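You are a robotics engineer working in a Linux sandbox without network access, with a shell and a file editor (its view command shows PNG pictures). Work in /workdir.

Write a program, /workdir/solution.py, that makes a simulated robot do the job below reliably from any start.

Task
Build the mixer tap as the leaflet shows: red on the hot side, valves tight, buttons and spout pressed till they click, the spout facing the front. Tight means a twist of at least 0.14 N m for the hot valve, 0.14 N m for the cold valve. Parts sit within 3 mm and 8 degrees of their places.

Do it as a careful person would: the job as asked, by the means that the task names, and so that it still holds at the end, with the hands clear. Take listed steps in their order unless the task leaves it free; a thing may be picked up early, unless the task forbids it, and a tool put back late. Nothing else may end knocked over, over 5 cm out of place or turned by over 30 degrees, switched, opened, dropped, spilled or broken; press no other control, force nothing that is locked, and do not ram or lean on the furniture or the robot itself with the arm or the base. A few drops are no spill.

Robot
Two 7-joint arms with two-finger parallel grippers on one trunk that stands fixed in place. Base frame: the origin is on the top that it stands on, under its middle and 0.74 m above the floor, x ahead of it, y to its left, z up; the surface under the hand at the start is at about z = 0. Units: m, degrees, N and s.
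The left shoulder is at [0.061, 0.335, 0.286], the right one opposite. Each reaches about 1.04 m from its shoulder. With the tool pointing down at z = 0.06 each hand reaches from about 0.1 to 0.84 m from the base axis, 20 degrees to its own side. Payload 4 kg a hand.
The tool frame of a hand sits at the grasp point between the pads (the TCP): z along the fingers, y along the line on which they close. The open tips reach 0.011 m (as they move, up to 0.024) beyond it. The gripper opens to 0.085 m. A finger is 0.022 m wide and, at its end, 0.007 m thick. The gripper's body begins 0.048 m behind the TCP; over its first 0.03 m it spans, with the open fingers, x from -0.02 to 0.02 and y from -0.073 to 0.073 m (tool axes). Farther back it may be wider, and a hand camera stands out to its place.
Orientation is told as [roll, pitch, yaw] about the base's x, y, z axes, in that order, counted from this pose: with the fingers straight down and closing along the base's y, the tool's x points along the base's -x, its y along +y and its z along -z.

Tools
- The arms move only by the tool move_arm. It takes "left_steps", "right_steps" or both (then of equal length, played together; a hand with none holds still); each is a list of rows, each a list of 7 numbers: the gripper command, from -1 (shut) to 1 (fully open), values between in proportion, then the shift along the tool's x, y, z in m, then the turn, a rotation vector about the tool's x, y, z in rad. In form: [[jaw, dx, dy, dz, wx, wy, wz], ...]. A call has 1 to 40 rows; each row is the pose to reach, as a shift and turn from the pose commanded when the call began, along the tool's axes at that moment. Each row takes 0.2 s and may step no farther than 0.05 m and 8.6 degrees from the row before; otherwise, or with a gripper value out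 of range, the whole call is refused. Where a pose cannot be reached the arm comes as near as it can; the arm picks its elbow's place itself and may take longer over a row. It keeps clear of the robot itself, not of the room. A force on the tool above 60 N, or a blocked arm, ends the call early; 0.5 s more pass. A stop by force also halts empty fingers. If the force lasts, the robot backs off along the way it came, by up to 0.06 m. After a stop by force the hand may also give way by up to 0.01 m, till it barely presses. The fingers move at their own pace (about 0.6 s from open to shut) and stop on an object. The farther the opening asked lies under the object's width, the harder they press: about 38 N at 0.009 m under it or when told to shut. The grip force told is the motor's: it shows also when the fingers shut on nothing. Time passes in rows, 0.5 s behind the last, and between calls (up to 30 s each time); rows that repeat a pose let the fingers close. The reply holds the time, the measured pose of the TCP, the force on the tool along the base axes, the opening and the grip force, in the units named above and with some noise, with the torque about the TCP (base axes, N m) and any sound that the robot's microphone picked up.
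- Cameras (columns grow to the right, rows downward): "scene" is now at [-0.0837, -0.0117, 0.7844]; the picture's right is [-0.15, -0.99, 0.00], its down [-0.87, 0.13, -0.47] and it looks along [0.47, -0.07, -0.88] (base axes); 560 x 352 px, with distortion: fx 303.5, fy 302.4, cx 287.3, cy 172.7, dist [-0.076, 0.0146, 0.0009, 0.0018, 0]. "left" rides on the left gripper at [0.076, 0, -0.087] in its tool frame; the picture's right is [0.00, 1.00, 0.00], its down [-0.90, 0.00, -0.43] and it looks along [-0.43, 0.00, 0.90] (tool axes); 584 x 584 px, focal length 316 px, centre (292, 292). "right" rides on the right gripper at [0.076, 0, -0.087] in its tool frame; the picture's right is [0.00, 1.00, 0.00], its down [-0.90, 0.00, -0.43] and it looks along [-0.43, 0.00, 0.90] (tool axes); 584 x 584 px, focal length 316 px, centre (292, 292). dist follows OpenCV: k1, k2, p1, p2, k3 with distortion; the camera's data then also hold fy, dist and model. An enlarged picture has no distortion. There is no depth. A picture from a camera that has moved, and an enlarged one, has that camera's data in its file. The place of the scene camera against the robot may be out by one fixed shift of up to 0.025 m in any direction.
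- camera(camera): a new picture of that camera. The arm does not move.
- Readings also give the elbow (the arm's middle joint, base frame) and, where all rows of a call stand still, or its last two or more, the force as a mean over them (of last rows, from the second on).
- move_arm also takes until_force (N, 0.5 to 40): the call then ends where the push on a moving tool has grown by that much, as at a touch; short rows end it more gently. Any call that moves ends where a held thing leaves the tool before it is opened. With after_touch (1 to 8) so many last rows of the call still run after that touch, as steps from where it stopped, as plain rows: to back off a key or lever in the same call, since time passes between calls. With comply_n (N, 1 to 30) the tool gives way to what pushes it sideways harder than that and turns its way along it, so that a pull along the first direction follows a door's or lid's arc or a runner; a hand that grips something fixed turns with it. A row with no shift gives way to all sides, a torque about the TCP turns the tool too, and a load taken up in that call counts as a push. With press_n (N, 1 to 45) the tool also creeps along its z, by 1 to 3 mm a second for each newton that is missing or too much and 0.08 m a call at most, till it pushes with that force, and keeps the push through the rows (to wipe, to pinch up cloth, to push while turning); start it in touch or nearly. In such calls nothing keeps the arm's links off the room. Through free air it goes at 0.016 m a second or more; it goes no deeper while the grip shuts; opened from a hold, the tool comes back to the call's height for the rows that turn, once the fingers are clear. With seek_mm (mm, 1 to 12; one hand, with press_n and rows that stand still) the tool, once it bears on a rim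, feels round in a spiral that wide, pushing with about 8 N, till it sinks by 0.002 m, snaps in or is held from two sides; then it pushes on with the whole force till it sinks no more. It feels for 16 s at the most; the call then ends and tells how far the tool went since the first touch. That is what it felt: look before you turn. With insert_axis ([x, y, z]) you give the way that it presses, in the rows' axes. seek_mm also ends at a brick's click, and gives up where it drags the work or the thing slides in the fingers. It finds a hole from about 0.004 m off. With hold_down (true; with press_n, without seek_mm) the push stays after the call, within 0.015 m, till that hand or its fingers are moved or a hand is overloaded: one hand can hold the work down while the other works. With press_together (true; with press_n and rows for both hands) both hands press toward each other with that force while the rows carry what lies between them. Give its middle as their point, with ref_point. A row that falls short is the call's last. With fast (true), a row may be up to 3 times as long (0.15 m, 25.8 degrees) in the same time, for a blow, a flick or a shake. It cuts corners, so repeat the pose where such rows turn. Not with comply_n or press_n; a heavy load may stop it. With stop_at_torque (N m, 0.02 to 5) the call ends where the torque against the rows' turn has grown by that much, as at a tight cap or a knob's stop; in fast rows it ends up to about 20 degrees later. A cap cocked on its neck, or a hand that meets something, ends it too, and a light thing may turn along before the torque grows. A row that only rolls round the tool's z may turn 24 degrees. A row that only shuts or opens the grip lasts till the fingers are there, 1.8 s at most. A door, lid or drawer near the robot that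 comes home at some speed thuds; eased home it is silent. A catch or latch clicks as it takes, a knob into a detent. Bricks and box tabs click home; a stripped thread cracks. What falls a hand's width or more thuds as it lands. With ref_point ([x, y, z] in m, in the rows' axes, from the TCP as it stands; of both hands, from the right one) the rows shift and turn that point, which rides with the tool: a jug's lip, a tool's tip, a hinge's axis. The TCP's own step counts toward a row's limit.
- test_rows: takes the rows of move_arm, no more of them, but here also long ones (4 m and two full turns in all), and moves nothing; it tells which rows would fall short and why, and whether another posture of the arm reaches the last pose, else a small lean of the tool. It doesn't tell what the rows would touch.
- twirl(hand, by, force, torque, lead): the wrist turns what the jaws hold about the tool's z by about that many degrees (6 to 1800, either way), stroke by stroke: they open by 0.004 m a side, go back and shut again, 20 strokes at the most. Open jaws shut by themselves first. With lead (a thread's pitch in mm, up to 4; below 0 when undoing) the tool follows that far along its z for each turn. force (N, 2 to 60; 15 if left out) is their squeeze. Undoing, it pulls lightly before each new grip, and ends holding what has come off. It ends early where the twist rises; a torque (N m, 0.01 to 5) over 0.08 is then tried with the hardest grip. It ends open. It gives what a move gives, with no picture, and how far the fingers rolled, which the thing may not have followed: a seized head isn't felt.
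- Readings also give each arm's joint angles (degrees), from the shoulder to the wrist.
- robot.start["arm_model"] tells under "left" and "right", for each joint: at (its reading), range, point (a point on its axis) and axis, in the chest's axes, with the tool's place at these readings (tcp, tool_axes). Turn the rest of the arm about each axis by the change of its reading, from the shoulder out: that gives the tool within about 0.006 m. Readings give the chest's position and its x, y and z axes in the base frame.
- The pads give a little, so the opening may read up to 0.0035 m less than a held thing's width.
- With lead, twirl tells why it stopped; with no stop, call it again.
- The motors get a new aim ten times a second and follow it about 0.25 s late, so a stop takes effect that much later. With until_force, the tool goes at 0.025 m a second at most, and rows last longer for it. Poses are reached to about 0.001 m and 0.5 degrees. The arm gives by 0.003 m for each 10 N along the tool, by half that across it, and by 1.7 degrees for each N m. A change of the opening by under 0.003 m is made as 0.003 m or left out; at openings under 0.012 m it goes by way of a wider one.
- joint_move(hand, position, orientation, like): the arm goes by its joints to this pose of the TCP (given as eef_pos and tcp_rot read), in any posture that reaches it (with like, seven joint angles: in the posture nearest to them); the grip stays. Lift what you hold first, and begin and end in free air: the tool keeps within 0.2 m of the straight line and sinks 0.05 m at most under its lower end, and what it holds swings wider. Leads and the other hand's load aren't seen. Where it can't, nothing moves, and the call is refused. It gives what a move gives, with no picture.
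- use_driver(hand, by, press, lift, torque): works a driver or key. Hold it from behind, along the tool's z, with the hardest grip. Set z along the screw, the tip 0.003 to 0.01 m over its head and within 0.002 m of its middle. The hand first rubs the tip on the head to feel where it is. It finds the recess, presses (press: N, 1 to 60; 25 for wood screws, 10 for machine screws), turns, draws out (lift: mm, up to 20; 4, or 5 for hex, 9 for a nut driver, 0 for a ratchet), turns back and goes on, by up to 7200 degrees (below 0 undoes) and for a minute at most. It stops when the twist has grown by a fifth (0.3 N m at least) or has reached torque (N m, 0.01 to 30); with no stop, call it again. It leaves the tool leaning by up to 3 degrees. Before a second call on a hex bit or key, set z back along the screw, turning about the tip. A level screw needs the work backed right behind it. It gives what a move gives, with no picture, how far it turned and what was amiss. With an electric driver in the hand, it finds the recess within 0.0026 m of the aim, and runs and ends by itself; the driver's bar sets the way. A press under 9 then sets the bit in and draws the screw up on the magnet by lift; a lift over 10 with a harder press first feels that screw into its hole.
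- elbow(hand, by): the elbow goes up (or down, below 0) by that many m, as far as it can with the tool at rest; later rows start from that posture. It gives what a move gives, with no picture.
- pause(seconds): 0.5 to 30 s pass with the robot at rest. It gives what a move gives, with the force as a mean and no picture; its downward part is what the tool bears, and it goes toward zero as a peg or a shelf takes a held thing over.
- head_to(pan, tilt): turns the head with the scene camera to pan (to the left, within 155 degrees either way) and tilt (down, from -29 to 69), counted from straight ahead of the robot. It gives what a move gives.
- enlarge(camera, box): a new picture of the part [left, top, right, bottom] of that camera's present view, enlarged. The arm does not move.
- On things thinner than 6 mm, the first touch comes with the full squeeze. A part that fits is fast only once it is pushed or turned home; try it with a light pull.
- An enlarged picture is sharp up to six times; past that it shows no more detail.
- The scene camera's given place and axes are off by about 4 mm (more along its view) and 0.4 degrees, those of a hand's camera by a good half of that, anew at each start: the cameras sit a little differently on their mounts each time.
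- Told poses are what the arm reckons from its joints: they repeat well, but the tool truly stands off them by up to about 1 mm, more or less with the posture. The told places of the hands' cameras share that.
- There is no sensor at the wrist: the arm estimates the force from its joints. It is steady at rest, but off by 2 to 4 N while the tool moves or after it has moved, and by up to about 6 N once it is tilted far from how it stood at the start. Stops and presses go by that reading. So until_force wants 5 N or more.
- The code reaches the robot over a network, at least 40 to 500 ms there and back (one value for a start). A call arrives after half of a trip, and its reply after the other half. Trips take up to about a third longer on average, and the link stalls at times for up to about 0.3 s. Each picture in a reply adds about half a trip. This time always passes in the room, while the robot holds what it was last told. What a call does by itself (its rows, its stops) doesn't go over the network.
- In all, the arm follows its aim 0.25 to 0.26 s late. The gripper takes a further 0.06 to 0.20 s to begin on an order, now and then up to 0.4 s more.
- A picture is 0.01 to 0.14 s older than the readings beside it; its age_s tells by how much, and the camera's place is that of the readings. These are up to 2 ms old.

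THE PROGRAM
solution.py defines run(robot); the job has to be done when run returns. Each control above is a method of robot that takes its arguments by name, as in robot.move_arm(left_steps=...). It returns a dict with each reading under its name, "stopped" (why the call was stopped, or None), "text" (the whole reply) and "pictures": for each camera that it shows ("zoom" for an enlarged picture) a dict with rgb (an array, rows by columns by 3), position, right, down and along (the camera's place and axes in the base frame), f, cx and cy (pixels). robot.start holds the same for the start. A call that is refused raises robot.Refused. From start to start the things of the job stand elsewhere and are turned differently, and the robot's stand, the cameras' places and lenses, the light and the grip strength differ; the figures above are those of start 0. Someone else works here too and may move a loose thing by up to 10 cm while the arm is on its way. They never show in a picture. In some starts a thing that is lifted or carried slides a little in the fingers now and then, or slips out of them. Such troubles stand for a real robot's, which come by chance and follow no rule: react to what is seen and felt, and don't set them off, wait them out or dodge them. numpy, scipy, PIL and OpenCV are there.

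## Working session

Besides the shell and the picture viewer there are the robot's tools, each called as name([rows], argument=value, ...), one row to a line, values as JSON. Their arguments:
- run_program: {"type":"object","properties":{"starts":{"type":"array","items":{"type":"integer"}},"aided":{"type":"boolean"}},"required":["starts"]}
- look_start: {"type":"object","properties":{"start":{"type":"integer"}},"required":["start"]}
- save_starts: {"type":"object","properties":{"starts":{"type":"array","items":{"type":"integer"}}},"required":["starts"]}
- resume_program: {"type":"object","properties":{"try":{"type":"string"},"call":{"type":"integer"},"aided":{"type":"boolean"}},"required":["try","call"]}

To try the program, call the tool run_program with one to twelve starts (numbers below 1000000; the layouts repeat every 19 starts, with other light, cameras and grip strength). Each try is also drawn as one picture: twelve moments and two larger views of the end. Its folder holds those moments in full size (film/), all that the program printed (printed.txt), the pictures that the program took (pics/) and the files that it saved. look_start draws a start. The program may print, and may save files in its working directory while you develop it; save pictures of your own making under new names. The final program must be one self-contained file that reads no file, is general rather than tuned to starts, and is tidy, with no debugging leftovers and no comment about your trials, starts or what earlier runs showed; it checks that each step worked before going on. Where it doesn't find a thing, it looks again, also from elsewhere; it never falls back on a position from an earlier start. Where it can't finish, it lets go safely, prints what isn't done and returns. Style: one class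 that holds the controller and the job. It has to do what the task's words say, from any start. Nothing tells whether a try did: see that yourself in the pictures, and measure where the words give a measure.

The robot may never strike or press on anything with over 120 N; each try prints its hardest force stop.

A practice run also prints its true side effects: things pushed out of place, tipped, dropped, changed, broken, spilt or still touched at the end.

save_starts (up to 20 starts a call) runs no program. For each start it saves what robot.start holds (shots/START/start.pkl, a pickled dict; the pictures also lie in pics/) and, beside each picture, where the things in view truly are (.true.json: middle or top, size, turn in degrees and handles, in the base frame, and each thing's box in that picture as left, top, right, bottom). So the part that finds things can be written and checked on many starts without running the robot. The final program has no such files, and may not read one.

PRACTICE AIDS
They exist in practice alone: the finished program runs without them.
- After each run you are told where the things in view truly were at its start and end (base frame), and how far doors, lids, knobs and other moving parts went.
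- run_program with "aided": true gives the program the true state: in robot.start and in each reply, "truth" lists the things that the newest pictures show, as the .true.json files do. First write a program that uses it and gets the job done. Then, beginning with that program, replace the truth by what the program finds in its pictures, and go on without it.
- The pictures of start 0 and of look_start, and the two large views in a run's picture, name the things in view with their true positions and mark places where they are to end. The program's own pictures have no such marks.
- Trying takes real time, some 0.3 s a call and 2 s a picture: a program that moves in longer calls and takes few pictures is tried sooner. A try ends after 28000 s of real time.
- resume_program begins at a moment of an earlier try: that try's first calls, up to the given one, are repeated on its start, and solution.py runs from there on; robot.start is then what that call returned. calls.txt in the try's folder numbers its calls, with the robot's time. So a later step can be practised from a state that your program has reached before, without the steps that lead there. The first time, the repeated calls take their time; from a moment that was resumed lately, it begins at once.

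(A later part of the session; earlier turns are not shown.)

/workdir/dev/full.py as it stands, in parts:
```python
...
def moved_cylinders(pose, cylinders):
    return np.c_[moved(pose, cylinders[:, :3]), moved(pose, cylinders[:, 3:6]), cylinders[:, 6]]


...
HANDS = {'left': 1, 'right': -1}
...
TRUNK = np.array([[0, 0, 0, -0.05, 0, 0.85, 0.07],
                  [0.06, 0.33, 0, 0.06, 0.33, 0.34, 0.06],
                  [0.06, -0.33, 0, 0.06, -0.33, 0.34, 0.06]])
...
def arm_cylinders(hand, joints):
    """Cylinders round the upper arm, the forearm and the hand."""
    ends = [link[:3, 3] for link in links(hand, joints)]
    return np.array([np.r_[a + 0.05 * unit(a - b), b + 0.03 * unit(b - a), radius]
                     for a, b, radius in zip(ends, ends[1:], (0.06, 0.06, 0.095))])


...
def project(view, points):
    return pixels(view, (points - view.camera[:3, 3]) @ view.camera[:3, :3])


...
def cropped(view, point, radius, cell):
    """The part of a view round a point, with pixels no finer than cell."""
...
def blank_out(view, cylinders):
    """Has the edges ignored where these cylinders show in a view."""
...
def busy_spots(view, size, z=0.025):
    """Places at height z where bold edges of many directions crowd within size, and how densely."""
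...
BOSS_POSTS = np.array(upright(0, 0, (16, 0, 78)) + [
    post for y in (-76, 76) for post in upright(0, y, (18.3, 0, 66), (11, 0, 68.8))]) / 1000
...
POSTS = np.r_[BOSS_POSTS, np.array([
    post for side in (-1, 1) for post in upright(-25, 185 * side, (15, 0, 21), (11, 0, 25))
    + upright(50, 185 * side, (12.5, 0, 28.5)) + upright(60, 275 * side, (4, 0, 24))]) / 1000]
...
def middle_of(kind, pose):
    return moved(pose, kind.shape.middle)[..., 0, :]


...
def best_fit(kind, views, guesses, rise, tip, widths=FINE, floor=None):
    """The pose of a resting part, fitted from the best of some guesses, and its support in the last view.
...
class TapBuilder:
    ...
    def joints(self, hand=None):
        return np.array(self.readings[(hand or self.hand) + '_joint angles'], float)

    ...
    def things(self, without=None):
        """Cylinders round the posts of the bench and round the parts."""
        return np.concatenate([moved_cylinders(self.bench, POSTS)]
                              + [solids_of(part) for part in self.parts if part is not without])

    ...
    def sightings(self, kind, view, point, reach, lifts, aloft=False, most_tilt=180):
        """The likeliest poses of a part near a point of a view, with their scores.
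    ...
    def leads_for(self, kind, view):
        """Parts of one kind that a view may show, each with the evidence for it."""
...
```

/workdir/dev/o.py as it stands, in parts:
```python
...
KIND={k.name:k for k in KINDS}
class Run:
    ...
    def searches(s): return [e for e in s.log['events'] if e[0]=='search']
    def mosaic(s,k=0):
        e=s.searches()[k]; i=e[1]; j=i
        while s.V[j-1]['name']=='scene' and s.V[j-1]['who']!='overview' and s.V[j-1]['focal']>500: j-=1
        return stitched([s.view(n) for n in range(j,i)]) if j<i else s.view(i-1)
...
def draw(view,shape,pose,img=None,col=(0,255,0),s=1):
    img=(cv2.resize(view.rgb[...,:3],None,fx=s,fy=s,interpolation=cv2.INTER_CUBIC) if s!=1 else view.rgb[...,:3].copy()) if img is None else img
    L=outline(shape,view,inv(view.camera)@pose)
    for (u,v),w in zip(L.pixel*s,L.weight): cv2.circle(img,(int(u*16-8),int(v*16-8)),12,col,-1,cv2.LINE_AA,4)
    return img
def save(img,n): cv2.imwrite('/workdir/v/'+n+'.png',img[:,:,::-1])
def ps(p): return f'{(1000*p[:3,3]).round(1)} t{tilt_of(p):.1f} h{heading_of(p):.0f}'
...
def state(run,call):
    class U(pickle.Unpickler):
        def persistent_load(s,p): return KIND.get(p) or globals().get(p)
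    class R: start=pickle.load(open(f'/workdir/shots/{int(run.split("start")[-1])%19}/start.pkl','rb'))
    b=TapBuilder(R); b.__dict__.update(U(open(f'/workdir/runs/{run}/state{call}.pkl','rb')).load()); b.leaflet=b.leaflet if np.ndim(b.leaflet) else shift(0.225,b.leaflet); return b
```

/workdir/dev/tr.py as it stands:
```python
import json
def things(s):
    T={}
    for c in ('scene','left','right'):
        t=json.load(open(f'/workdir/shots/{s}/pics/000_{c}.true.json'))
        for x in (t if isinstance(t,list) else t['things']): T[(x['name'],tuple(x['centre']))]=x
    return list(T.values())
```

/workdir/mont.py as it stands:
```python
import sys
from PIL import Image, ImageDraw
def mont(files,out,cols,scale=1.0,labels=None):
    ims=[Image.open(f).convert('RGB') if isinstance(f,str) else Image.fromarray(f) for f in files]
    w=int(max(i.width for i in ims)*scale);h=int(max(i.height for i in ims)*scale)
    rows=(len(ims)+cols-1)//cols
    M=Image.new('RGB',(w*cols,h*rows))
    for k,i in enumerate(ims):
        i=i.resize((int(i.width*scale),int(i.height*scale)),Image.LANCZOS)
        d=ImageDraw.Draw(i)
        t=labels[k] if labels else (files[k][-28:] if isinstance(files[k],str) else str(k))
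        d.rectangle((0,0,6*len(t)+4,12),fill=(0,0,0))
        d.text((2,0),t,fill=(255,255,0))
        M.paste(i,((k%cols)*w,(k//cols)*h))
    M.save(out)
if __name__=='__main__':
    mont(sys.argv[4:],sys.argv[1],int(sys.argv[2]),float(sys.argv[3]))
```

```bash
cd /workdir/dev; export OPENBLAS_NUM_THREADS=1; cat > a1.py <<'E'
exec(open('/workdir/dev/o.py').read())
r=Run('023_start88'); print(len(r.searches()), [e[1] for e in r.searches()])
v=r.mosaic(1); print(v.rgb.shape)
p=project(v,np.array([0.169,0.022,0.023])); print(p)
img=v.rgb[...,:3].copy(); cv2.circle(img,tuple(int(a) for a in p),70,(0,255,0),2)
save(cv2.resize(img,None,fx=.6,fy=.6,interpolation=cv2.INTER_AREA),'a')
E
python3 a1.py; cat sv.py; cat cov.py
```

```text
50 [24, 38, 87, 103, 104, 105, 106, 107, 108, 109, 110, 111, 112, 113, 114, 115, 131, 147, 148, 149, 165, 181, 197, 198, 199, 200, 201, 202, 203, 204, 205, 206, 207, 208, 209, 225, 241, 242, 243, 244, 245, 246, 247, 248, 249, 250, 251, 252, 253, 269]
(725, 1582, 3)
[688.16 467.53]
import sys; A=sys.argv[1:]; sys.argv=sys.argv[:1]
exec(open('/workdir/dev/cov.py').read().replace("__name__=='__main__'","0"))
for d in sorted(glob.glob('/workdir/runs/'+A[0]))[int(A[1])::2]:
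    n=d.split('/')[-1]; r=Run(n); c=min(int(f.split('step')[-1][:-4]) for f in glob.glob(d+'/step*.pkl')); b=stepstate(n,c); v=r.mosaic(0)
    for h in HANDS: b.readings[h+'_joint angles']=b.rest_joints[h]
    b.parts=[]; b.false_leads=[]; b.park=lambda *a:0; b.scene_view=lambda p:v; b.survey()
    T=r.V[r.searches()[0][1]-1]['truth']; out=[]; ev=[]
    for p in b.parts:
        m=middle_of(p.kind,p.pose); e=min([norm(m-t['centre']) for t in T if p.kind.name==t['name'].split()[-1]]+[9])
        if e>0.015: out.append(f'FALSE {p.kind.name} {(1000*moved(inv(b.bench),m)[0]).round()} ev {p.evidence:.3f}')
        else: ev.append((round(p.evidence,3),p.kind.name))
    print(n,len(b.parts),'least',[(float(a),k) for a,k in sorted(ev)[:2]],out,flush=True)
exec(open('/workdir/dev/o.py').read())
import collections
def stepstate(run,call):
    class U(pickle.Unpickler):
        def persistent_load(s,p): return KIND.get(p) or globals().get(p)
    class R: start=pickle.load(open(f'/workdir/shots/{int(run.split("start")[-1])%19}/start.pkl','rb'))
    b=TapBuilder(R); b.__dict__.update(U(open(f'/workdir/runs/{run}/step{call}.pkl','rb')).load()); b.leaflet=b.leaflet if np.ndim(b.leaflet) else shift(0.225,b.leaflet); return b
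TILTS={'washer':[0],'valve':[72,90,108],'cover':[0,90,180],'handle':[0,180],'button':[0,90,180],'ring':[0,180],'spout':[90]}
def cases(name,n,seed):
    rng=np.random.default_rng(seed); S=[]
    for s in (2,3,10,13,14,15):
        for f in glob.glob(f'/workdir/runs/020_start{s}/step*.pkl'):
            b=stepstate(f'020_start{s}',int(f.split('step')[-1][:-4])); st=[x for x in b.steps if not x.done][0]
            if st.kind.name==name and not st.part and any(p.kind is st.kind and not p.step for p in b.parts): S.append((f'020_start{s}',int(f.split('step')[-1][:-4])))
    S.sort()
    while n:
        b=stepstate(*S[rng.integers(len(S))]); st=[x for x in b.steps if not x.done][0]; b.lost_track=False; st.tries=1
        for h in HANDS: b.readings[h+'_joint angles']=b.rest_joints[h]
        p=b.part_for(st); k=p.kind; a=middle_of(k,p.pose); z=(b.bench@st.place)[:3,3]
        at=a+(z-a)*rng.uniform(0,0.8)+rng.normal(0,0.04,3); t=rng.choice(TILTS[name])
        P=shift(at[0],at[1],0.1)@turn('z',rng.uniform(0,360))@turn('y',t)@turn('z',rng.choice(k.spins) if name=='spout' else rng.uniform(0,360))@shift(*-k.shape.middle)
        h=moved(P,k.shape.hull); fl=b.floor(h)
        if np.ptp(fl)>0 or fl.max()>0.013: continue
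        P=shift(z=fl.max()-h[:,2].min())@P
        if b.clearance('left',moved(P,k.shape.hull)+[0,0,0.0005],0,p)<0: continue
        p.pose=P; p.views={'left':[]}; n-=1
        yield b,st,p,t
if __name__=='__main__':
  for name in sys.argv[2:]:
    C=collections.Counter(); T=[]
    for b,st,p,t in cases(name,int(sys.argv[1]),1):
        t0=time.time(); plan=b.plan_for(p,st.goals,p.kind.grips); T.append(time.time()-t0)
        r='none' if not plan else 'direct' if plan.goals is st.goals else f'via{tilt_of(plan.goals[0]):.0f}'
        C[int(t),r]+=1
        if not plan: print('   ',name,t,(1000*moved(inv(b.bench),middle_of(p.kind,p.pose))[0]).round())
    print(name,sorted(C.items()),'time mean %.1f max %.1f'%(np.mean(T),max(T)),flush=True)
```

View /workdir/v/a.png

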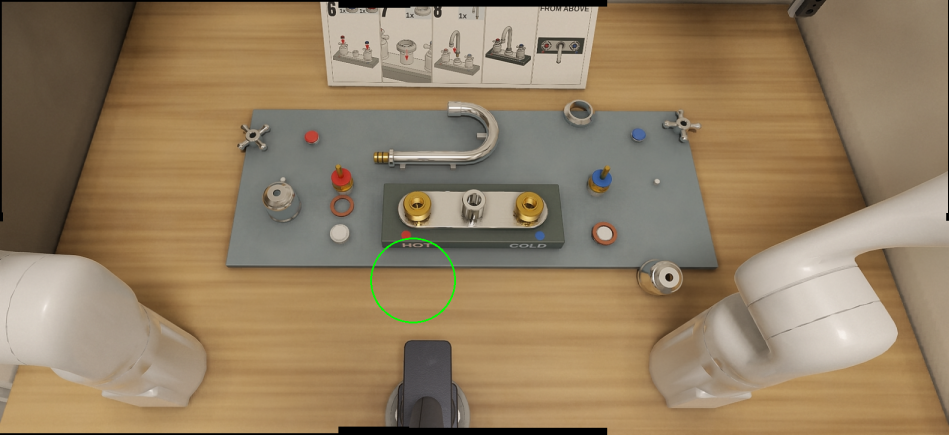

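```bash
cd /workdir/dev; export OPENBLAS_NUM_THREADS=1; sed -i 's/r.mosaic(1)/r.mosaic(2)/' a1.py; python3 a1.py; grep -n 'truth' -m1 ../runs/023_start88/calls.txt | head -1; python3 - <<'E'
exec(open('/workdir/dev/o.py').read())
r=Run('023_start88')
for i in list(range(72,270,1)):
    m=r.V[i]; T=[(np.round(t['centre'],3).tolist(),t['tilt']) for t in m['truth'] if 'cover' in t['name']]
    if i in (73,74,75,86,87,102,103,104,105,106,107,108,109,110,111,112,113,114,130): print(i,m['name'],m['who'],T, np.round(m['camera'][:3,3],2), np.round(m['camera'][:3,2],2))
E
```

```text
50 [24, 38, 87, 103, 104, 105, 106, 107, 108, 109, 110, 111, 112, 113, 114, 115, 131, 147, 148, 149, 165, 181, 197, 198, 199, 200, 201, 202, 203, 204, 205, 206, 207, 208, 209, 225, 241, 242, 243, 244, 245, 246, 247, 248, 249, 250, 251, 252, 253, 269]
(720, 1582, 3)
[688.16 463.28]
73 right check_hold [([0.264, 0.016, 0.072], 0), ([0.174, -0.312, 0.071], 19)] [ 0.28 -0.36  0.11] [-0.83  0.33 -0.45]
74 scene scene_view [([0.264, 0.016, 0.072], 0), ([0.169, 0.022, 0.023], 90)] [-0.08 -0.01  0.77] [ 0.47 -0.   -0.88]
75 scene survey [([0.264, 0.016, 0.072], 0), ([0.169, 0.022, 0.023], 90)] [-0.08 -0.01  0.77] [ 0.47 -0.   -0.88]
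86 scene survey [([0.264, 0.016, 0.072], 0), ([0.169, 0.022, 0.023], 90)] [-0.08 -0.01  0.77] [ 0.47 -0.   -0.88]
87 right locate [([0.264, 0.016, 0.072], 0), ([0.169, 0.022, 0.023], 90)] [ 0.32 -0.24  0.23] [-0.6  -0.15 -0.78]
102 scene survey [([0.264, 0.016, 0.072], 0), ([0.169, 0.022, 0.023], 90)] [-0.08 -0.01  0.77] [ 0.47 -0.   -0.88]
103 left part_for [([0.264, 0.016, 0.072], 0), ([0.169, 0.022, 0.023], 90)] [0.26 0.03 0.32] [ 0.38  0.21 -0.9 ]
104 right part_for [([0.264, 0.016, 0.072], 0), ([0.169, 0.022, 0.023], 90)] [ 0.28 -0.12  0.32] [ 0.22 -0.37 -0.9 ]
105 left part_for [([0.264, 0.016, 0.072], 0), ([0.169, 0.022, 0.023], 90)] [0.31 0.28 0.32] [ 0.    0.43 -0.9 ]
106 right part_for [([0.264, 0.016, 0.072], 0), ([0.169, 0.022, 0.023], 90)] [ 0.31 -0.39  0.32] [ 0.01 -0.43 -0.9 ]
107 left part_for [([0.264, 0.016, 0.072], 0), ([0.169, 0.022, 0.023], 90)] [0.17 0.1  0.32] [ 0.01  0.   -1.  ]
108 right part_for [([0.264, 0.016, 0.072], 0), ([0.169, 0.022, 0.023], 90)] [ 0.04 -0.18  0.32] [ 0.43  0.01 -0.9 ]
109 left part_for [([0.264, 0.016, 0.072], 0), ([0.169, 0.022, 0.023], 90)] [0.26 0.28 0.28] [-0.45  0.43 -0.78]
110 right part_for [([0.264, 0.016, 0.072], 0), ([0.169, 0.022, 0.023], 90)] [ 0.14 -0.4   0.32] [-0.21 -0.38 -0.9 ]
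111 left part_for [([0.264, 0.016, 0.072], 0), ([0.169, 0.022, 0.023], 90)] [0.45 0.01 0.32] [ 0.22  0.37 -0.9 ]
112 right part_for [([0.264, 0.016, 0.072], 0), ([0.169, 0.022, 0.023], 90)] [ 0.45 -0.12  0.32] [ 0.22 -0.37 -0.9 ]
113 left part_for [([0.264, 0.016, 0.072], 0), ([0.169, 0.022, 0.023], 90)] [0.48 0.28 0.32] [ 0.    0.43 -0.9 ]
114 right part_for [([0.264, 0.016, 0.072], 0), ([0.169, 0.022, 0.023], 90)] [ 0.51 -0.4   0.32] [-0.21 -0.38 -0.9 ]
130 scene survey [([0.264, 0.016, 0.072], 0), ([0.169, 0.022, 0.023], 90)] [-0.08 -0.01  0.77] [ 0.47 -0.   -0.88]
```

View /workdir/v/a.png

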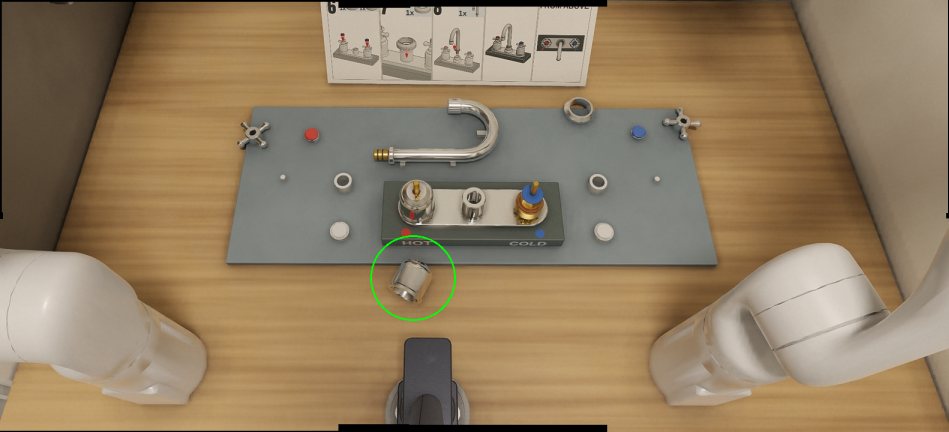

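```bash
cd /workdir/dev; export OPENBLAS_NUM_THREADS=1; cat > a1.py <<'E'
exec(open('/workdir/dev/o.py').read())
r=Run('023_start88'); v=r.mosaic(2); b=state('023_start88',232)
for h in HANDS: b.readings[h+'_joint angles']=b.rest_joints[h]
b.parts=[p for p in b.parts if p.step]
blank_out(v, np.concatenate([moved_cylinders(b.bench, BOSS_POSTS), TRUNK[1:]]+[arm_cylinders(hand, b.joints(hand)) for hand in HANDS]))
blank_out(v, b.things()[len(POSTS):])
k=KIND['cover']; T=np.array([0.169,0.022,0.023])
spots,crowd=busy_spots(v,min(k.size,.06))
for i in np.argsort(-crowd)[:25]: print((1000*spots[i]).round(), round(float(crowd[i]),2), round(1000*norm(spots[i]-T)))
g,s=b.sightings(k,v,spots[np.argmin(norm(spots-T,axis=1))],k.size,(0.002,)); print([ps(p) for p in g],s)
for l in b.leads_for(k,v): print(ps(l.pose),l.evidence, 1000*norm(middle_of(k,l.pose)-T))
near=cropped(v,T,k.size+.01,k.cell/2)
out=[]
for p in g:
    P,seen=best_fit(k,[near],[p],0.0005,0.05,(1.6,1.1,.8),b.floor); print(ps(P),seen); out.append(draw(near,k.shape,P,s=3))
save(np.hstack(out),'a')
E
python3 a1.py
```

```text
[ 573. -125.   25.] 1.0 430
[670. 167.  25.] 0.89 521
[ 573. -189.   25.] 0.85 455
[552. -41.  25.] 0.82 388
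[393. 268.  25.] 0.81 333
[ 415. -386.   25.] 0.79 476
[-15. -34.  25.] 0.71 192
[159.  36.  25.] 0.68 17
[398. -78.  25.] 0.67 250
[359.  67.  25.] 0.65 196
[552.  94.  25.] 0.63 390
[-12.  40.  25.] 0.62 182
[562.  19.  25.] 0.62 393
[ 442. -222.   25.] 0.6 366
[562. 146.  25.] 0.59 412
[653.  -9.  25.] 0.53 485
[315. 124.  25.] 0.52 178
[ 311. -243.   25.] 0.52 300
[642. -79.  25.] 0.48 484
[ 648. -283.   25.] 0.48 568
[631.  86.  25.] 0.47 466
[ 228. -152.   25.] 0.34 184
[ 235. -239.   25.] 0.32 270
[235. 125.  25.] 0.32 123
[393. 177.  25.] 0.32 273
['[158.4  29.5   8.3] t15.0 h-51', '[163.5  26.2   8.3] t15.0 h-103', '[153.7  22.5   8.3] t15.0 h0', '[163.9  22.7   2. ] t0.0 h0'] [0.52 0.49 0.48 0.46]
[ 413.7 -223.5   61. ] t177.6 h2 0.059756489847907816 347.5556217020787
[167.   22.6  -0. ] t0.0 h0 0.011500229561229232 2.088835619205898
[293.  117.7  14.5] t0.0 h0 0.016764457206093264 157.3377341598287
[ 202.5 -226.    28.3] t14.2 h-4 0.027847543734635223 253.53590493695566
[214.2 117.1  14.2] t7.9 h-0 0.017665252620810843 108.4273709919223
[ 290.9 -233.1   14.5] t0.0 h0 0.01640409286079356 283.08983461744714
[366.1 -71.1  69. ] t178.7 h33 0.016283427154996716 219.50787319805954
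[158.8  29.5   8.1] t13.7 h-54 0.2866369098963425
[165.8  26.1   8.3] t14.6 h-105 0.267582386064276
[154.4  23.7   8.3] t14.6 h-3 0.26986103196639677
[167.1  22.6  -0. ] t0.0 h0 0.2170433732462049
```

View /workdir/v/a.png

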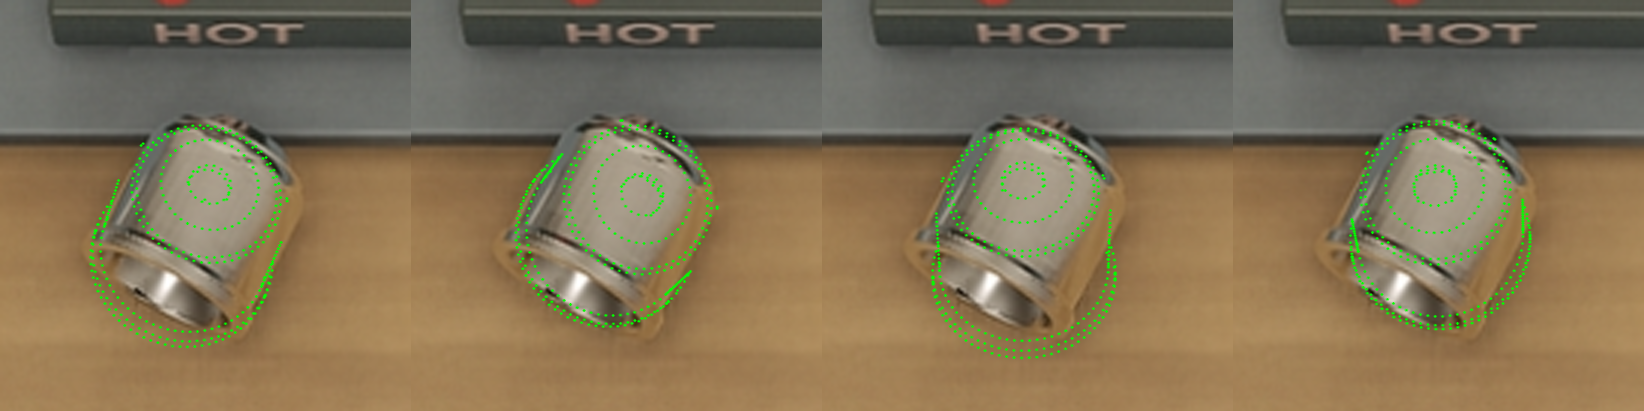

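```bash
cd /workdir; grep -v '^        feel' runs/023_start5/log.txt | sed -n '/DROP cold valve/,/== hot valve/p' | cut -c1-190 | head -50;  grep -v '^        feel' runs/023_start5/log.txt | sed -n '/DROP hot handle/,$p' | cut -c1-190 | head -50
```

```text
DROP cold valve at [  29.9 -141.4  150. ] tilt 21
cold valve: it was dropped on purpose
[ 156.1 c106 cpu15] dump 4 insert < install < install < attempt
[ 158.6 c108 cpu15] == cold valve
[ 162.7 c122 cpu27] search
      look#51x1 valve seen 0.82 [ 292.4 -148.2  -11.1] t8.8 h0 | err [-27.3  -2.2  -5.9] true tilt 93 yaw 19.0
      look#52x1 valve seen 0.62 [ 301.9 -111.9   27. ] t89.6 h-62 | err [-0.4  2.1  1.2] true tilt 93 yaw 19.0
      look#53x1 valve seen 0.69 [ 300.5 -109.4   30.3] t92.3 h-64 | err [-2.5  4.3  3. ] true tilt 93 yaw 19.0
      look#53x2 valve seen 0.55 [ 301.8 -112.1   26.3] t90.8 h-63 | err [-1.   1.7 -0.1] true tilt 93 yaw 19.0
[ 200.2 c135 cpu32] grasped valve right lean 108 cost 155.0 opening 0.0155 tool [ 300.9 -109.6   46.5] t17.0 h-63
      hold#54 moved 0.0 seen [0.24, 0.2, 0.15, 0.21, 0.17] d [0. 0. 0.] tilt 0.0 spin -0.0 | err [-1.2  1.6 -1. ] true tilt 93 yaw 19.0
[ 203.3 c138 cpu32] set_down
      hold#55 moved 0.0 seen [0.26, 0.21, 0.21, 0.17, 0.24] d [0. 0. 0.] tilt 0.0 spin -0.0 | err [ 0.7  2.2 -0.2] true tilt 93 yaw -52.0
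      gap 140.2 [-22.4 -24.1] [1.0, 1.5, -2.7]
      look#56x1 valve seen 0.67 [ 408.4 -353.5   24.2] t93.3 h-134 | err [2.6 2.7 8.4] true tilt 94 yaw -62.0
      look#57x1 valve seen 0.79 [ 405.4 -355.9   17.8] t94.5 h-134 | err [-0.4  0.3  1.4] true tilt 94 yaw -62.0
      look#57x2 valve seen 0.75 [ 406.4 -354.5   15.2] t93.8 h-134 | err [ 0.7  1.6 -0.9] true tilt 94 yaw -62.0
      look#58x1 valve seen 0.80 [ 405.2 -356.2   18.1] t94.5 h-134 | err [-0.5  0.   1.6] true tilt 94 yaw -62.0
      look#58x3 valve seen 0.79 [ 406.6 -354.6   15.5] t94.4 h-134 | err [ 0.8  1.6 -1. ] true tilt 94 yaw -62.0
[ 241.3 c158 cpu34] grasped valve right lean 80 cost 120.0 opening 0.0292 tool [ 385.5 -376.8   30.7] t14.2 h46
      hold#59 moved 0.9 seen [0.73, 0.59, 0.67, 0.62, 0.67] d [ 0.  -0.5 -0.4] tilt 0.7 spin -0.0 | err [ 1.1  1.1 -0.7] true tilt 94 yaw -62.0
cold valve: there is no free way for the arm
[ 244.2 c161 cpu36] dump 7 travel < carry_to < insert < insert < install < install < attempt
[ 252.4 c162 cpu36] == cold valve
cold valve: it slipped out of the fingers
[ 255.5 c163 cpu37] dump 10 call < call < swing < travel < carry_to < insert < insert < install < install < attempt
[ 258.0 c165 cpu37] == cold valve
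[ 268.8 c180 cpu46] search
      look#73x1 valve seen 0.70 [ 383.7 -362.3   15.4] t90.2 h-134 | err [-0.1  0.8  1.3] true tilt 94 yaw -89.0
      look#74x1 valve seen 0.79 [ 382.5 -363.    18.6] t94.5 h-133 | err [-1.  -0.   2.2] true tilt 94 yaw -89.0
      look#74x2 valve seen 0.75 [ 383.8 -361.9   16. ] t93.6 h-133 | err [ 0.3  1.  -0. ] true tilt 94 yaw -89.0
[ 299.9 c191 cpu47] grasped valve right lean 80 cost 120.0 opening 0.0296 tool [ 363.5 -383.    31.4] t13.8 h47
      hold#75 moved 3.0 seen [0.66, 0.67, 0.76, 0.69, 0.65] d [ 1.2  0.1 -1.6] tilt 2.0 spin -0.0 | err [-1.  -0.3  1.2] true tilt 94 yaw -89.0
      hold#76 moved 1.0 seen [0.76, 0.76, 0.76, 0.71, 0.76] d [-0.8  0.3  0.2] tilt 0.4 spin -0.0 | err [ 0.3 -0.5  0.1] true tilt 2 yaw -63.0
      place#77 [0.42] [0.5 0.1]
      gap 77.7 [ 2.8 -4.3] [0.8, 0.1, 0.0]
      hold#78 moved 0.6 seen [0.74, 0.68, 0.65, 0.68, 0.61] d [-0.1 -0.5  0.1] tilt 0.1 spin 0.0 | err [-0.1 -0.9 -0.8] true tilt 1 yaw -63.0
      gap 6.3 [-0.3 -0.5] [1.3, -1.8, -0.9]
      gap 6.1 [-0.2 -0.6] [0.3, -2.4, -1.1]
      hold#79 moved 0.9 seen [0.74, 0.74, 0.61, 0.68, 0.69] d [0.8 0.1 0. ] tilt 0.2 spin -0.0 | err [ 0.  -0.2  0.2] true tilt 1 yaw -63.0
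      gap 0.0 [-0.3 -1.6] [-1.1, -1.3, 1.1]
      look#80x1 valve seen 0.64 [315.5 -36.8  61.3] t0.0 h0 | err [ 0.5 -0.8  0.9] true tilt 0 yaw -63.0
      look#81x1 valve seen 0.77 [314.3 -34.3  62.9] t0.0 h0 | err [-0.7  1.7  2.5] true tilt 0 yaw -63.0
      look#81x2 valve seen 0.70 [314.8 -35.4  60.4] t0.0 h0 | err [-0.2  0.6 -0. ] true tilt 0 yaw -63.0
[ 354.4 c225 cpu48] grasped valve right lean 0 cost 0.0 opening 0.0288 tool [315.  -35.3 103.7] t0.2 h-59
[ 418.5 c226 cpu48]     fingers rolled: 1010.0
[ 442.2 c227 cpu48]     fingers rolled: 42.0
[ 442.2 c227 cpu48]     stopped twirl the twist at the wrist rose to the torque asked for
[ 447.2 c230 cpu48]     stopped move_arm stopped in row 2 (right hand): the torque grew by the amount asked; the commanded pose is 
[ 447.2 c230 cpu48]      {'stop_at_torque': 0.3} went [0.  0.1 0. ] 1.2 [0.04, 0.09, -0.08]
DROP hot handle at [ 22.8 204.5 149.8] tilt 80
[ 733.7 c354 cpu56]     heard: thud
hot handle: it was dropped on purpose
[ 733.7 c354 cpu56] dump 4 insert < install < install < attempt
[ 736.2 c356 cpu56] == hot handle
[ 740.1 c370 cpu61] search
      look#122x1 handle seen 0.59 [335.  275.5  12. ] t0.0 h44 | err [-0.   0.5  0. ] true tilt 180 yaw 134.0
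      look#123x1 handle seen 0.75 [335.2 275.7  30.1] t179.6 h-111 | err [0.2 0.7 0.1] true tilt 180 yaw 134.0
      look#123x2 handle seen 0.73 [335.  275.4  30.7] t179.4 h-90 | err [0.  0.3 0.7] true tilt 180 yaw 134.0
      look#124x1 handle seen 0.69 [336.4 277.   31.3] t179.4 h-170 | err [1.4 2.1 1.3] true tilt 180 yaw 134.0
      look#124x3 handle seen 0.68 [335.1 275.9  29.1] t179.8 h-81 | err [ 0.2  0.9 -0.9] true tilt 180 yaw 134.0
[ 784.1 c384 cpu77] grasped handle left lean 115 cost 159.0 opening 0.0567 tool [343.3 283.5  31.3] t64.7 h44
      hold#125 moved 1.6 seen [0.69, 0.69, 0.38, 0.58, 0.7] d [-1.2 -0.2  0.2] tilt 0.8 spin 0.8 | err [ 0.1  1.2 -2.6] true tilt 180 yaw 134.0
[ 787.2 c387 cpu77] set_down
hot handle: it cannot be set down as it is held
[ 787.2 c387 cpu77] dump 7 carry_to < set_down < set_down < fetch < install < install < attempt
[ 790.4 c388 cpu77] == hot handle
[ 794.1 c402 cpu85] search
      look#139x1 handle seen 0.59 [327.6 277.7  12. ] t0.0 h42 | err [-0.4  0.7  0. ] true tilt 180 yaw 131.0
      look#140x1 handle seen 0.75 [327.8 277.7  30. ] t179.6 h-48 | err [-0.1  0.6 -0. ] true tilt 180 yaw 131.0
      look#140x2 handle seen 0.74 [327.7 277.6  30.2] t179.1 h-31 | err [-0.2  0.5  0.2] true tilt 180 yaw 131.0
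      look#141x1 handle seen 0.69 [328.2 277.9  29.4] t179.4 h176 | err [ 0.3  1.  -0.6] true tilt 180 yaw 131.0
      look#141x3 handle seen 0.67 [327.9 277.9  29.2] t179.4 h-23 | err [-0.1  0.8 -0.8] true tilt 180 yaw 131.0
[ 841.7 c416 cpu102] grasped handle left lean 115 cost 159.0 opening 0.0567 tool [336.7 284.6  32. ] t65.0 h41
      hold#142 moved 1.5 seen [0.69, 0.7, 0.65, 0.7, 0.35] d [-0.7 -0.8  0.2] tilt 1.2 spin 0.4 | err [ 0.4  1.4 -1.2] true tilt 180 yaw 131.0
[ 844.8 c419 cpu102] set_down
hot handle: it cannot be set down as it is held
[ 844.8 c419 cpu102] dump 7 carry_to < set_down < set_down < fetch < install < install < attempt
[ 850.3 c420 cpu102] == hot handle
hot handle: it cannot be set down as it is held
[ 850.3 c420 cpu102] dump 6 carry_to < insert < insert < install < install < attempt
[ 862.4 c426 cpu102] == hot handle
      look#143x1 handle seen 0.56 [327.6 277.1  12. ] t0.0 h40 | err [-0.4  1.1  0. ] true tilt 180 yaw 132.0
      look#144x1 handle seen 0.76 [327.4 277.3  29.7] t179.6 h-32 | err [-0.6  1.3 -0.3] true tilt 180 yaw 132.0
      look#144x2 handle seen 0.75 [327.5 277.2  30. ] t179.5 h70 | err [-0.6  1.2  0. ] true tilt 180 yaw 132.0
      look#145x1 handle seen 0.68 [328.  277.7  28.9] t179.2 h167 | err [ 0.   1.8 -1.1] true tilt 180 yaw 132.0
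      look#145x3 handle seen 0.66 [327.7 277.6  28.6] t179.7 h-53 | err [-0.3  1.7 -1.4] true tilt 180 yaw 132.0
[ 900.7 c440 cpu119] grasped handle left lean 125 cost 159.0 opening 0.0567 tool [334.3 283.2  33.4] t54.8 h42
      hold#146 moved 0.6 seen [0.67, 0.38, 0.63, 0.39, 0.67] d [ 0.2 -0.3  0.1] tilt 0.4 spin 0.4 | err [-0.2  0.8 -1.2] true tilt 180 yaw 132.0
[ 903.6 c443 cpu119] set_down
hot handle: it cannot be set down as it is held
[ 903.6 c443 cpu119] dump 7 carry_to < set_down < set_down < fetch < install < install < attempt
[ 909.1 c444 cpu119] == hot handle
hot handle: it cannot be set down as it is held
[ 909.1 c444 cpu119] dump 6 carry_to < insert < insert < install < install < attempt
[ 921.2 c450 cpu119] == hot handle
      look#147x1 handle seen 0.59 [328.  277.6  11. ] t0.4 h44 | err [ 0.1  0.7 -1. ] true tilt 180 yaw 132.0
      look#148x1 handle seen 0.75 [327.8 277.8  29.7] t179.5 h-41 | err [-0.1  0.7 -0.3] true tilt 180 yaw 132.0
      look#148x2 handle seen 0.75 [327.9 277.7  29.9] t179.6 h66 | err [-0.1  0.7 -0.1] true tilt 180 yaw 132.0
      look#149x1 handle seen 0.68 [328.3 277.9  29. ] t179.3 h150 | err [ 0.4  1.  -1. ] true tilt 180 yaw 132.0
```

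```bash
cd /workdir; grep -v '^        feel' runs/023_start17/log.txt | sed -n '/DROP cold button/,$p' | cut -c1-190 | head -75
```

```text
DROP cold button at [  83.6 -205.3  100. ] tilt 89
cold button: it was dropped on purpose
[ 732.5 c350 cpu36] dump 4 insert < install < install < attempt
[ 735.4 c352 cpu36] == cold button
[ 743.4 c367 cpu39] search
      look#116x1 button seen 0.79 [ 410.8 -176.3   23.3] t179.4 h72 | err [ 0.7 -0.3 -0.7] true tilt 180 yaw -20.0
      look#117x1 button seen 0.85 [ 410.8 -176.3   23.6] t179.8 h-78 | err [ 0.8 -0.3 -0.4] true tilt 180 yaw -20.0
      look#117x2 button seen 0.84 [ 410.8 -176.1   23.8] t179.7 h-78 | err [ 0.7 -0.1 -0.2] true tilt 180 yaw -20.0
[ 771.5 c376 cpu48] grasped button right lean 180 cost 153.0 opening 0.0207 tool [ 409.2 -170.4   38. ] t0.3 h-75
      hold#118 moved 0.3 seen [0.53, 0.53, 0.52, 0.39, 0.54] d [0.2 0.1 0.1] tilt 0.2 spin -0.0 | err [ 0.4 -0.4  0.1] true tilt 180 yaw -20.0
[ 774.6 c379 cpu48] set_down
      hold#119 moved 11.4 seen [0.53, 0.64, 0.5, 0.67, 0.43] d [ 2.7  0.1 -4.1] tilt 32.6 spin -0.4 | err [ 3.6 -1.8  3.8] true tilt 179 yaw -155.0
cold button: it cannot be set down as it is held
[ 780.8 c381 cpu48] dump 7 carry_to < set_down < set_down < fetch < install < install < attempt
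[ 782.0 c382 cpu48] == cold button
cold button: it cannot be set down as it is held
[ 782.0 c382 cpu48] dump 6 carry_to < insert < insert < install < install < attempt
[ 799.8 c388 cpu48] == cold button
      look#120x1 button seen 0.88 [ 410.6 -176.9   22.6] t175.2 h176 | err [ 0.5 -0.4 -1.3] true tilt 180 yaw -21.0
      look#121x1 button seen 0.83 [ 410.4 -175.8   25.1] t179.2 h-57 | err [0.3 1.2 1.1] true tilt 180 yaw -21.0
      look#121x2 button seen 0.82 [ 410.6 -176.9   22.7] t176.4 h174 | err [ 0.6 -0.3 -1.2] true tilt 180 yaw -21.0
[ 821.2 c398 cpu56] grasped button right lean 180 cost 160.0 opening 0.0207 tool [ 410.9 -176.6   38.3] t3.4 h-75
      hold#122 moved 1.0 seen [0.58, 0.55, 0.45, 0.48, 0.46] d [-0.   0.2 -0.7] tilt 1.6 spin 0.0 | err [ 1.  -1.1 -1. ] true tilt 179 yaw -21.0
[ 824.6 c401 cpu56] set_down
      hold#123 moved 0.7 seen [0.58, 0.45, 0.57, 0.42, 0.44] d [0.4 0.  0.3] tilt 1.3 spin -0.0 | err [ 0.9 -0.8 -1.3] true tilt 175 yaw -21.0
      gap 140.0 [  9.  -33.2] [0.3, 0.1, -0.8]
      look#124x1 button seen 0.87 [ 325.6 -339.4   11.3] t173.4 h180 | err [ 0.6 -0.1 -0.7] true tilt 180 yaw -21.0
      look#125x1 button seen 0.88 [ 326.  -339.8   10.4] t176.4 h-172 | err [ 1.  -0.2 -1.6] true tilt 180 yaw -21.0
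      look#125x2 button seen 0.86 [ 325.8 -339.2   11.5] t172.6 h-177 | err [ 0.8 -0.  -0.4] true tilt 180 yaw -21.0
[ 861.0 c417 cpu61] grasped button right lean 160 cost 160.0 opening 0.0207 tool [ 325.2 -344.7   27. ] t12.3 h-89
      hold#126 moved 1.0 seen [0.64, 0.47, 0.46, 0.67, 0.56] d [ 0.5 -0.7 -0.4] tilt 0.3 spin -0.0 | err [ 0.4 -0.8  0.2] true tilt 180 yaw -21.0
[ 864.3 c420 cpu62] set_down
      hold#127 moved 0.9 seen [0.67, 0.49, 0.52, 0.55, 0.54] d [0.5 0.5 0.6] tilt 0.5 spin 0.0 | err [ 0.   0.4 -0.1] true tilt 170 yaw 24.0
      gap 139.0 [ 22.1 -23.2] [-0.5, 0.1, -1.9]
      look#128x1 button seen 0.83 [ 326.4 -342.1    8.3] t173.1 h-49 | err [ 0.7 -0.  -3.6] true tilt 180 yaw 26.0
cold button: there is no way to grasp it
[ 902.9 c435 cpu67] dump 5 take < fetch < install < install < attempt
[ 902.9 c435 cpu67] == cold button
[ 905.4 c449 cpu70] search
      look#142x1 button seen 0.86 [ 333.5 -389.8    9.6] t177.8 h172 | err [ 0.5 -1.  -2.4] true tilt 180 yaw 21.0
      look#143x1 button seen 0.89 [ 333.1 -389.6   11.5] t179.9 h-128 | err [ 0.1 -0.6 -0.5] true tilt 180 yaw 21.0
      look#143x2 button seen 0.88 [ 333.3 -389.6   10.7] t177.6 h-117 | err [ 0.5 -0.8 -1.3] true tilt 180 yaw 21.0
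[ 932.1 c459 cpu73] grasped button right lean 180 cost 160.0 opening 0.0207 tool [ 332.9 -389.2   26.6] t2.7 h-15
      hold#144 moved 0.6 seen [0.54, 0.42, 0.42, 0.42, 0.45] d [ 0.2 -0.2 -0.4] tilt 0.4 spin -0.0 | err [ 0.8 -0.  -1.2] true tilt 180 yaw 21.0
[ 935.2 c462 cpu73] set_down
      hold#145 moved 0.7 seen [0.57, 0.4, 0.42, 0.44, 0.54] d [ 0.1  0.5 -0.5] tilt 0.3 spin 0.0 | err [ 0.6  0.4 -1. ] true tilt 176 yaw 21.0
      gap 140.7 [33.7 -8.2] [1.7, -0.8, -1.8]
cold button: it does not come to lie so that it can be fitted
[ 953.3 c469 cpu74] dump 4 fetch < install < install < attempt
[ 953.3 c469 cpu74] == cold button
      look#146x1 button seen 0.81 [ 327.4 -341.2    7.2] t176.3 h17 | err [ 1.  -0.3 -4.8] true tilt 180 yaw 22.0
cold button: there is no way to grasp it
[ 973.8 c477 cpu79] dump 5 take < fetch < install < install < attempt
[ 973.8 c477 cpu79] == cold button
[ 976.3 c491 cpu83] search
      look#160x1 button seen 0.85 [ 334.5 -388.4    9.6] t175.2 h-74 | err [ 1.1 -0.1 -2.3] true tilt 180 yaw 22.0
      look#161x1 button seen 0.90 [ 334.  -388.3   11.4] t179.4 h-71 | err [ 1.  -0.2 -0.6] true tilt 180 yaw 22.0
      look#161x2 button seen 0.90 [ 333.8 -387.7   12.7] t179.3 h-34 | err [0.7 0.3 0.7] true tilt 180 yaw 22.0
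      look#162x1 button seen 0.90 [ 334.1 -388.4   11.3] t178.8 h-9 | err [ 1.  -0.4 -0.7] true tilt 180 yaw 22.0
      look#162x3 button seen 0.90 [ 333.8 -387.8   12.4] t178.8 h143 | err [0.8 0.1 0.4] true tilt 180 yaw 22.0
[1011.0 c503 cpu93] grasped button right lean 180 cost 153.0 opening 0.0207 tool [ 336.9 -392.9   26.3] t1.3 h-60
      hold#163 moved 0.4 seen [0.66, 0.56, 0.56, 0.62, 0.63] d [0.2 0.1 0. ] tilt 0.8 spin -0.0 | err [0.1 0.9 0.6] true tilt 180 yaw 21.0
[1014.4 c506 cpu94] set_down
cold button: it cannot be set down as it is held
[1014.4 c506 cpu94] dump 7 carry_to < set_down < set_down < fetch < install < install < attempt
[1021.7 c507 cpu94] == cold button
cold button: it cannot be set down as it is held
[1021.7 c507 cpu94] dump 6 carry_to < insert < insert < install < install < attempt
[1035.0 c513 cpu94] == cold button
      look#164x1 button seen 0.87 [ 334.7 -388.6   10.9] t179.8 h89 | err [ 0.7  0.5 -1.1] true tilt 180 yaw 20.0
      look#165x1 button seen 0.89 [ 334.4 -388.6   11.2] t179.3 h91 | err [ 0.4  0.3 -0.8] true tilt 180 yaw 20.0
      look#165x2 button seen 0.89 [ 334.9 -388.7   10. ] t178.6 h-106 | err [ 1.   0.1 -2. ] true tilt 180 yaw 20.0
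[1056.8 c523 cpu100] grasped button right lean 180 cost 153.0 opening 0.0207 tool [ 340.9 -390.2   24.7] t1.7 h-15
      hold#166 moved 1.2 seen [0.65, 0.54, 0.58, 0.66, 0.34] d [ 0.4 -0.  -1. ] tilt 0.3 spin -0.0 | err [ 0.3  0.1 -0.7] true tilt 180 yaw 21.0
[1060.1 c526 cpu100] set_down
```

```bash
cd /workdir; for d in runs/0*; do f=$d/log.txt; [ -f $f ] || f=$d/printed.txt; n=$(grep -c 'slipped out' $f 2>/dev/null); g=$(grep -c ' grasped ' $f); echo -n "$(basename $d):$n/$g "; done; echo; grep -A1 'slipped out' runs/0*/log.txt | grep -v '^--' | cut -c1-170 | sed 's/runs.//; s/.log.txt//' | paste - - | sed 's/it slipped out of the fingers//; s/\t[0-9_start]*-//; s/ < install.*//; s/dump [0-9]* call < call//'
```

```text
002_start0:0/0 003_start0:0/0 004_start5:0/0 005_start11:0/0 005_start8:0/0 005_start9:0/0 006_start11:0/0 006_start12:0/0 006_start6:0/0 006_start8:0/0 007_start12:0/0 008_start12:0/0 009_start0:0/0 009_start1:0/0 009_start10:0/0 009_start16:0/0 010_start13:0/0 010_start14:0/0 010_start15:0/0 010_start17:0/0 010_start2:0/0 010_start3:0/0 010_start4:0/0 010_start7:0/0 011_start8:0/6 012_start0:0/9 012_start16:0/8 012_start8:0/10 013_start0:0/8 013_start16:0/14 013_start8:0/13 014_start8:0/0 015_start8:0/0 016_start16:0/0 017_start16:0/0 018_start0:1/21 018_start1:1/9 018_start10:1/8 018_start12:3/49 018_start16:0/15 018_start2:0/6 019_start16:0/4 020_start10:0/16 020_start13:0/14 020_start14:0/14 020_start15:0/15 020_start17:0/2 020_start18:0/4 020_start2:0/14 020_start3:0/14 020_start4:1/12 020_start5:2/12 020_start6:0/2 020_start7:0/4 021_start19:2/17 021_start20:0/14 021_start24:0/14 021_start25:0/14 021_start26:0/14 021_start27:0/14 021_start28:0/14 021_start30:0/14 021_start31:0/14 021_start35:0/5 021_start36:0/14 021_start37:0/15 023_start17:0/20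 023_start18:0/25 023_start35:3/14 023_start4:0/24 023_start5:1/19 023_start6:0/2 023_start7:0/13 023_start88:2/7 
018_start0:spout: [1051.5 c406 cpu162]  < follow < travel < carry_to < set_down < set_down < fetch
018_start1:hot cover: [ 489.6 c186 cpu27]  < follow < travel < carry_to < insert
018_start10:cold valve: [ 196.5 c105 cpu26]  < play < play < slide < lift < fetch
018_start12:ring: [ 664.5 c321 cpu31]  < follow < travel < carry_to < insert
018_start12:spout: [2473.0 c941 cpu1023]  < follow < travel < carry_to < set_down < set_down < fetch
018_start12:spout: [3806.2 c1360 cpu1804]  < follow < travel < carry_to < set_down < set_down < fetch
020_start4:cold cover: [ 569.7 c217 cpu53]  < play < play < slide < lift < fetch
020_start5:hot cover: [ 522.8 c216 cpu42]  < play < play < slide < lift < fetch
020_start5:cold cover: [ 596.9 c268 cpu56]  < follow < travel < carry_to < insert < insert
021_start19:cold valve: [ 196.0 c101 cpu20]  < play < play < slide < feel < feel < lift < fetch
021_start19:cold valve: [ 239.4 c125 cpu31]  < play < play < slide < feel < feel < lift < fetch
023_start35:cold cover: [ 848.2 c315 cpu98]  < play < play < slide < move_over < set_down < set_down < fetch
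023_start35:cold cover: [1149.4 c440 cpu180]  < play < play < slide < lift < fetch
023_start35:clearing the hands: [1452.1 c579 cpu276]  < play < play < slide < travel < reach < put_back < clear_hands < attempt
023_start5:cold valve: [ 255.5 c163 cpu37]  < swing < travel < carry_to < insert < insert
023_start88:hot washer: [ 119.9 c61 cpu13]  < play < play < slide < lift < fetch
023_start88:cold cover: [ 590.8 c232 cpu29]  < swing < travel < carry_to < insert < insert
```

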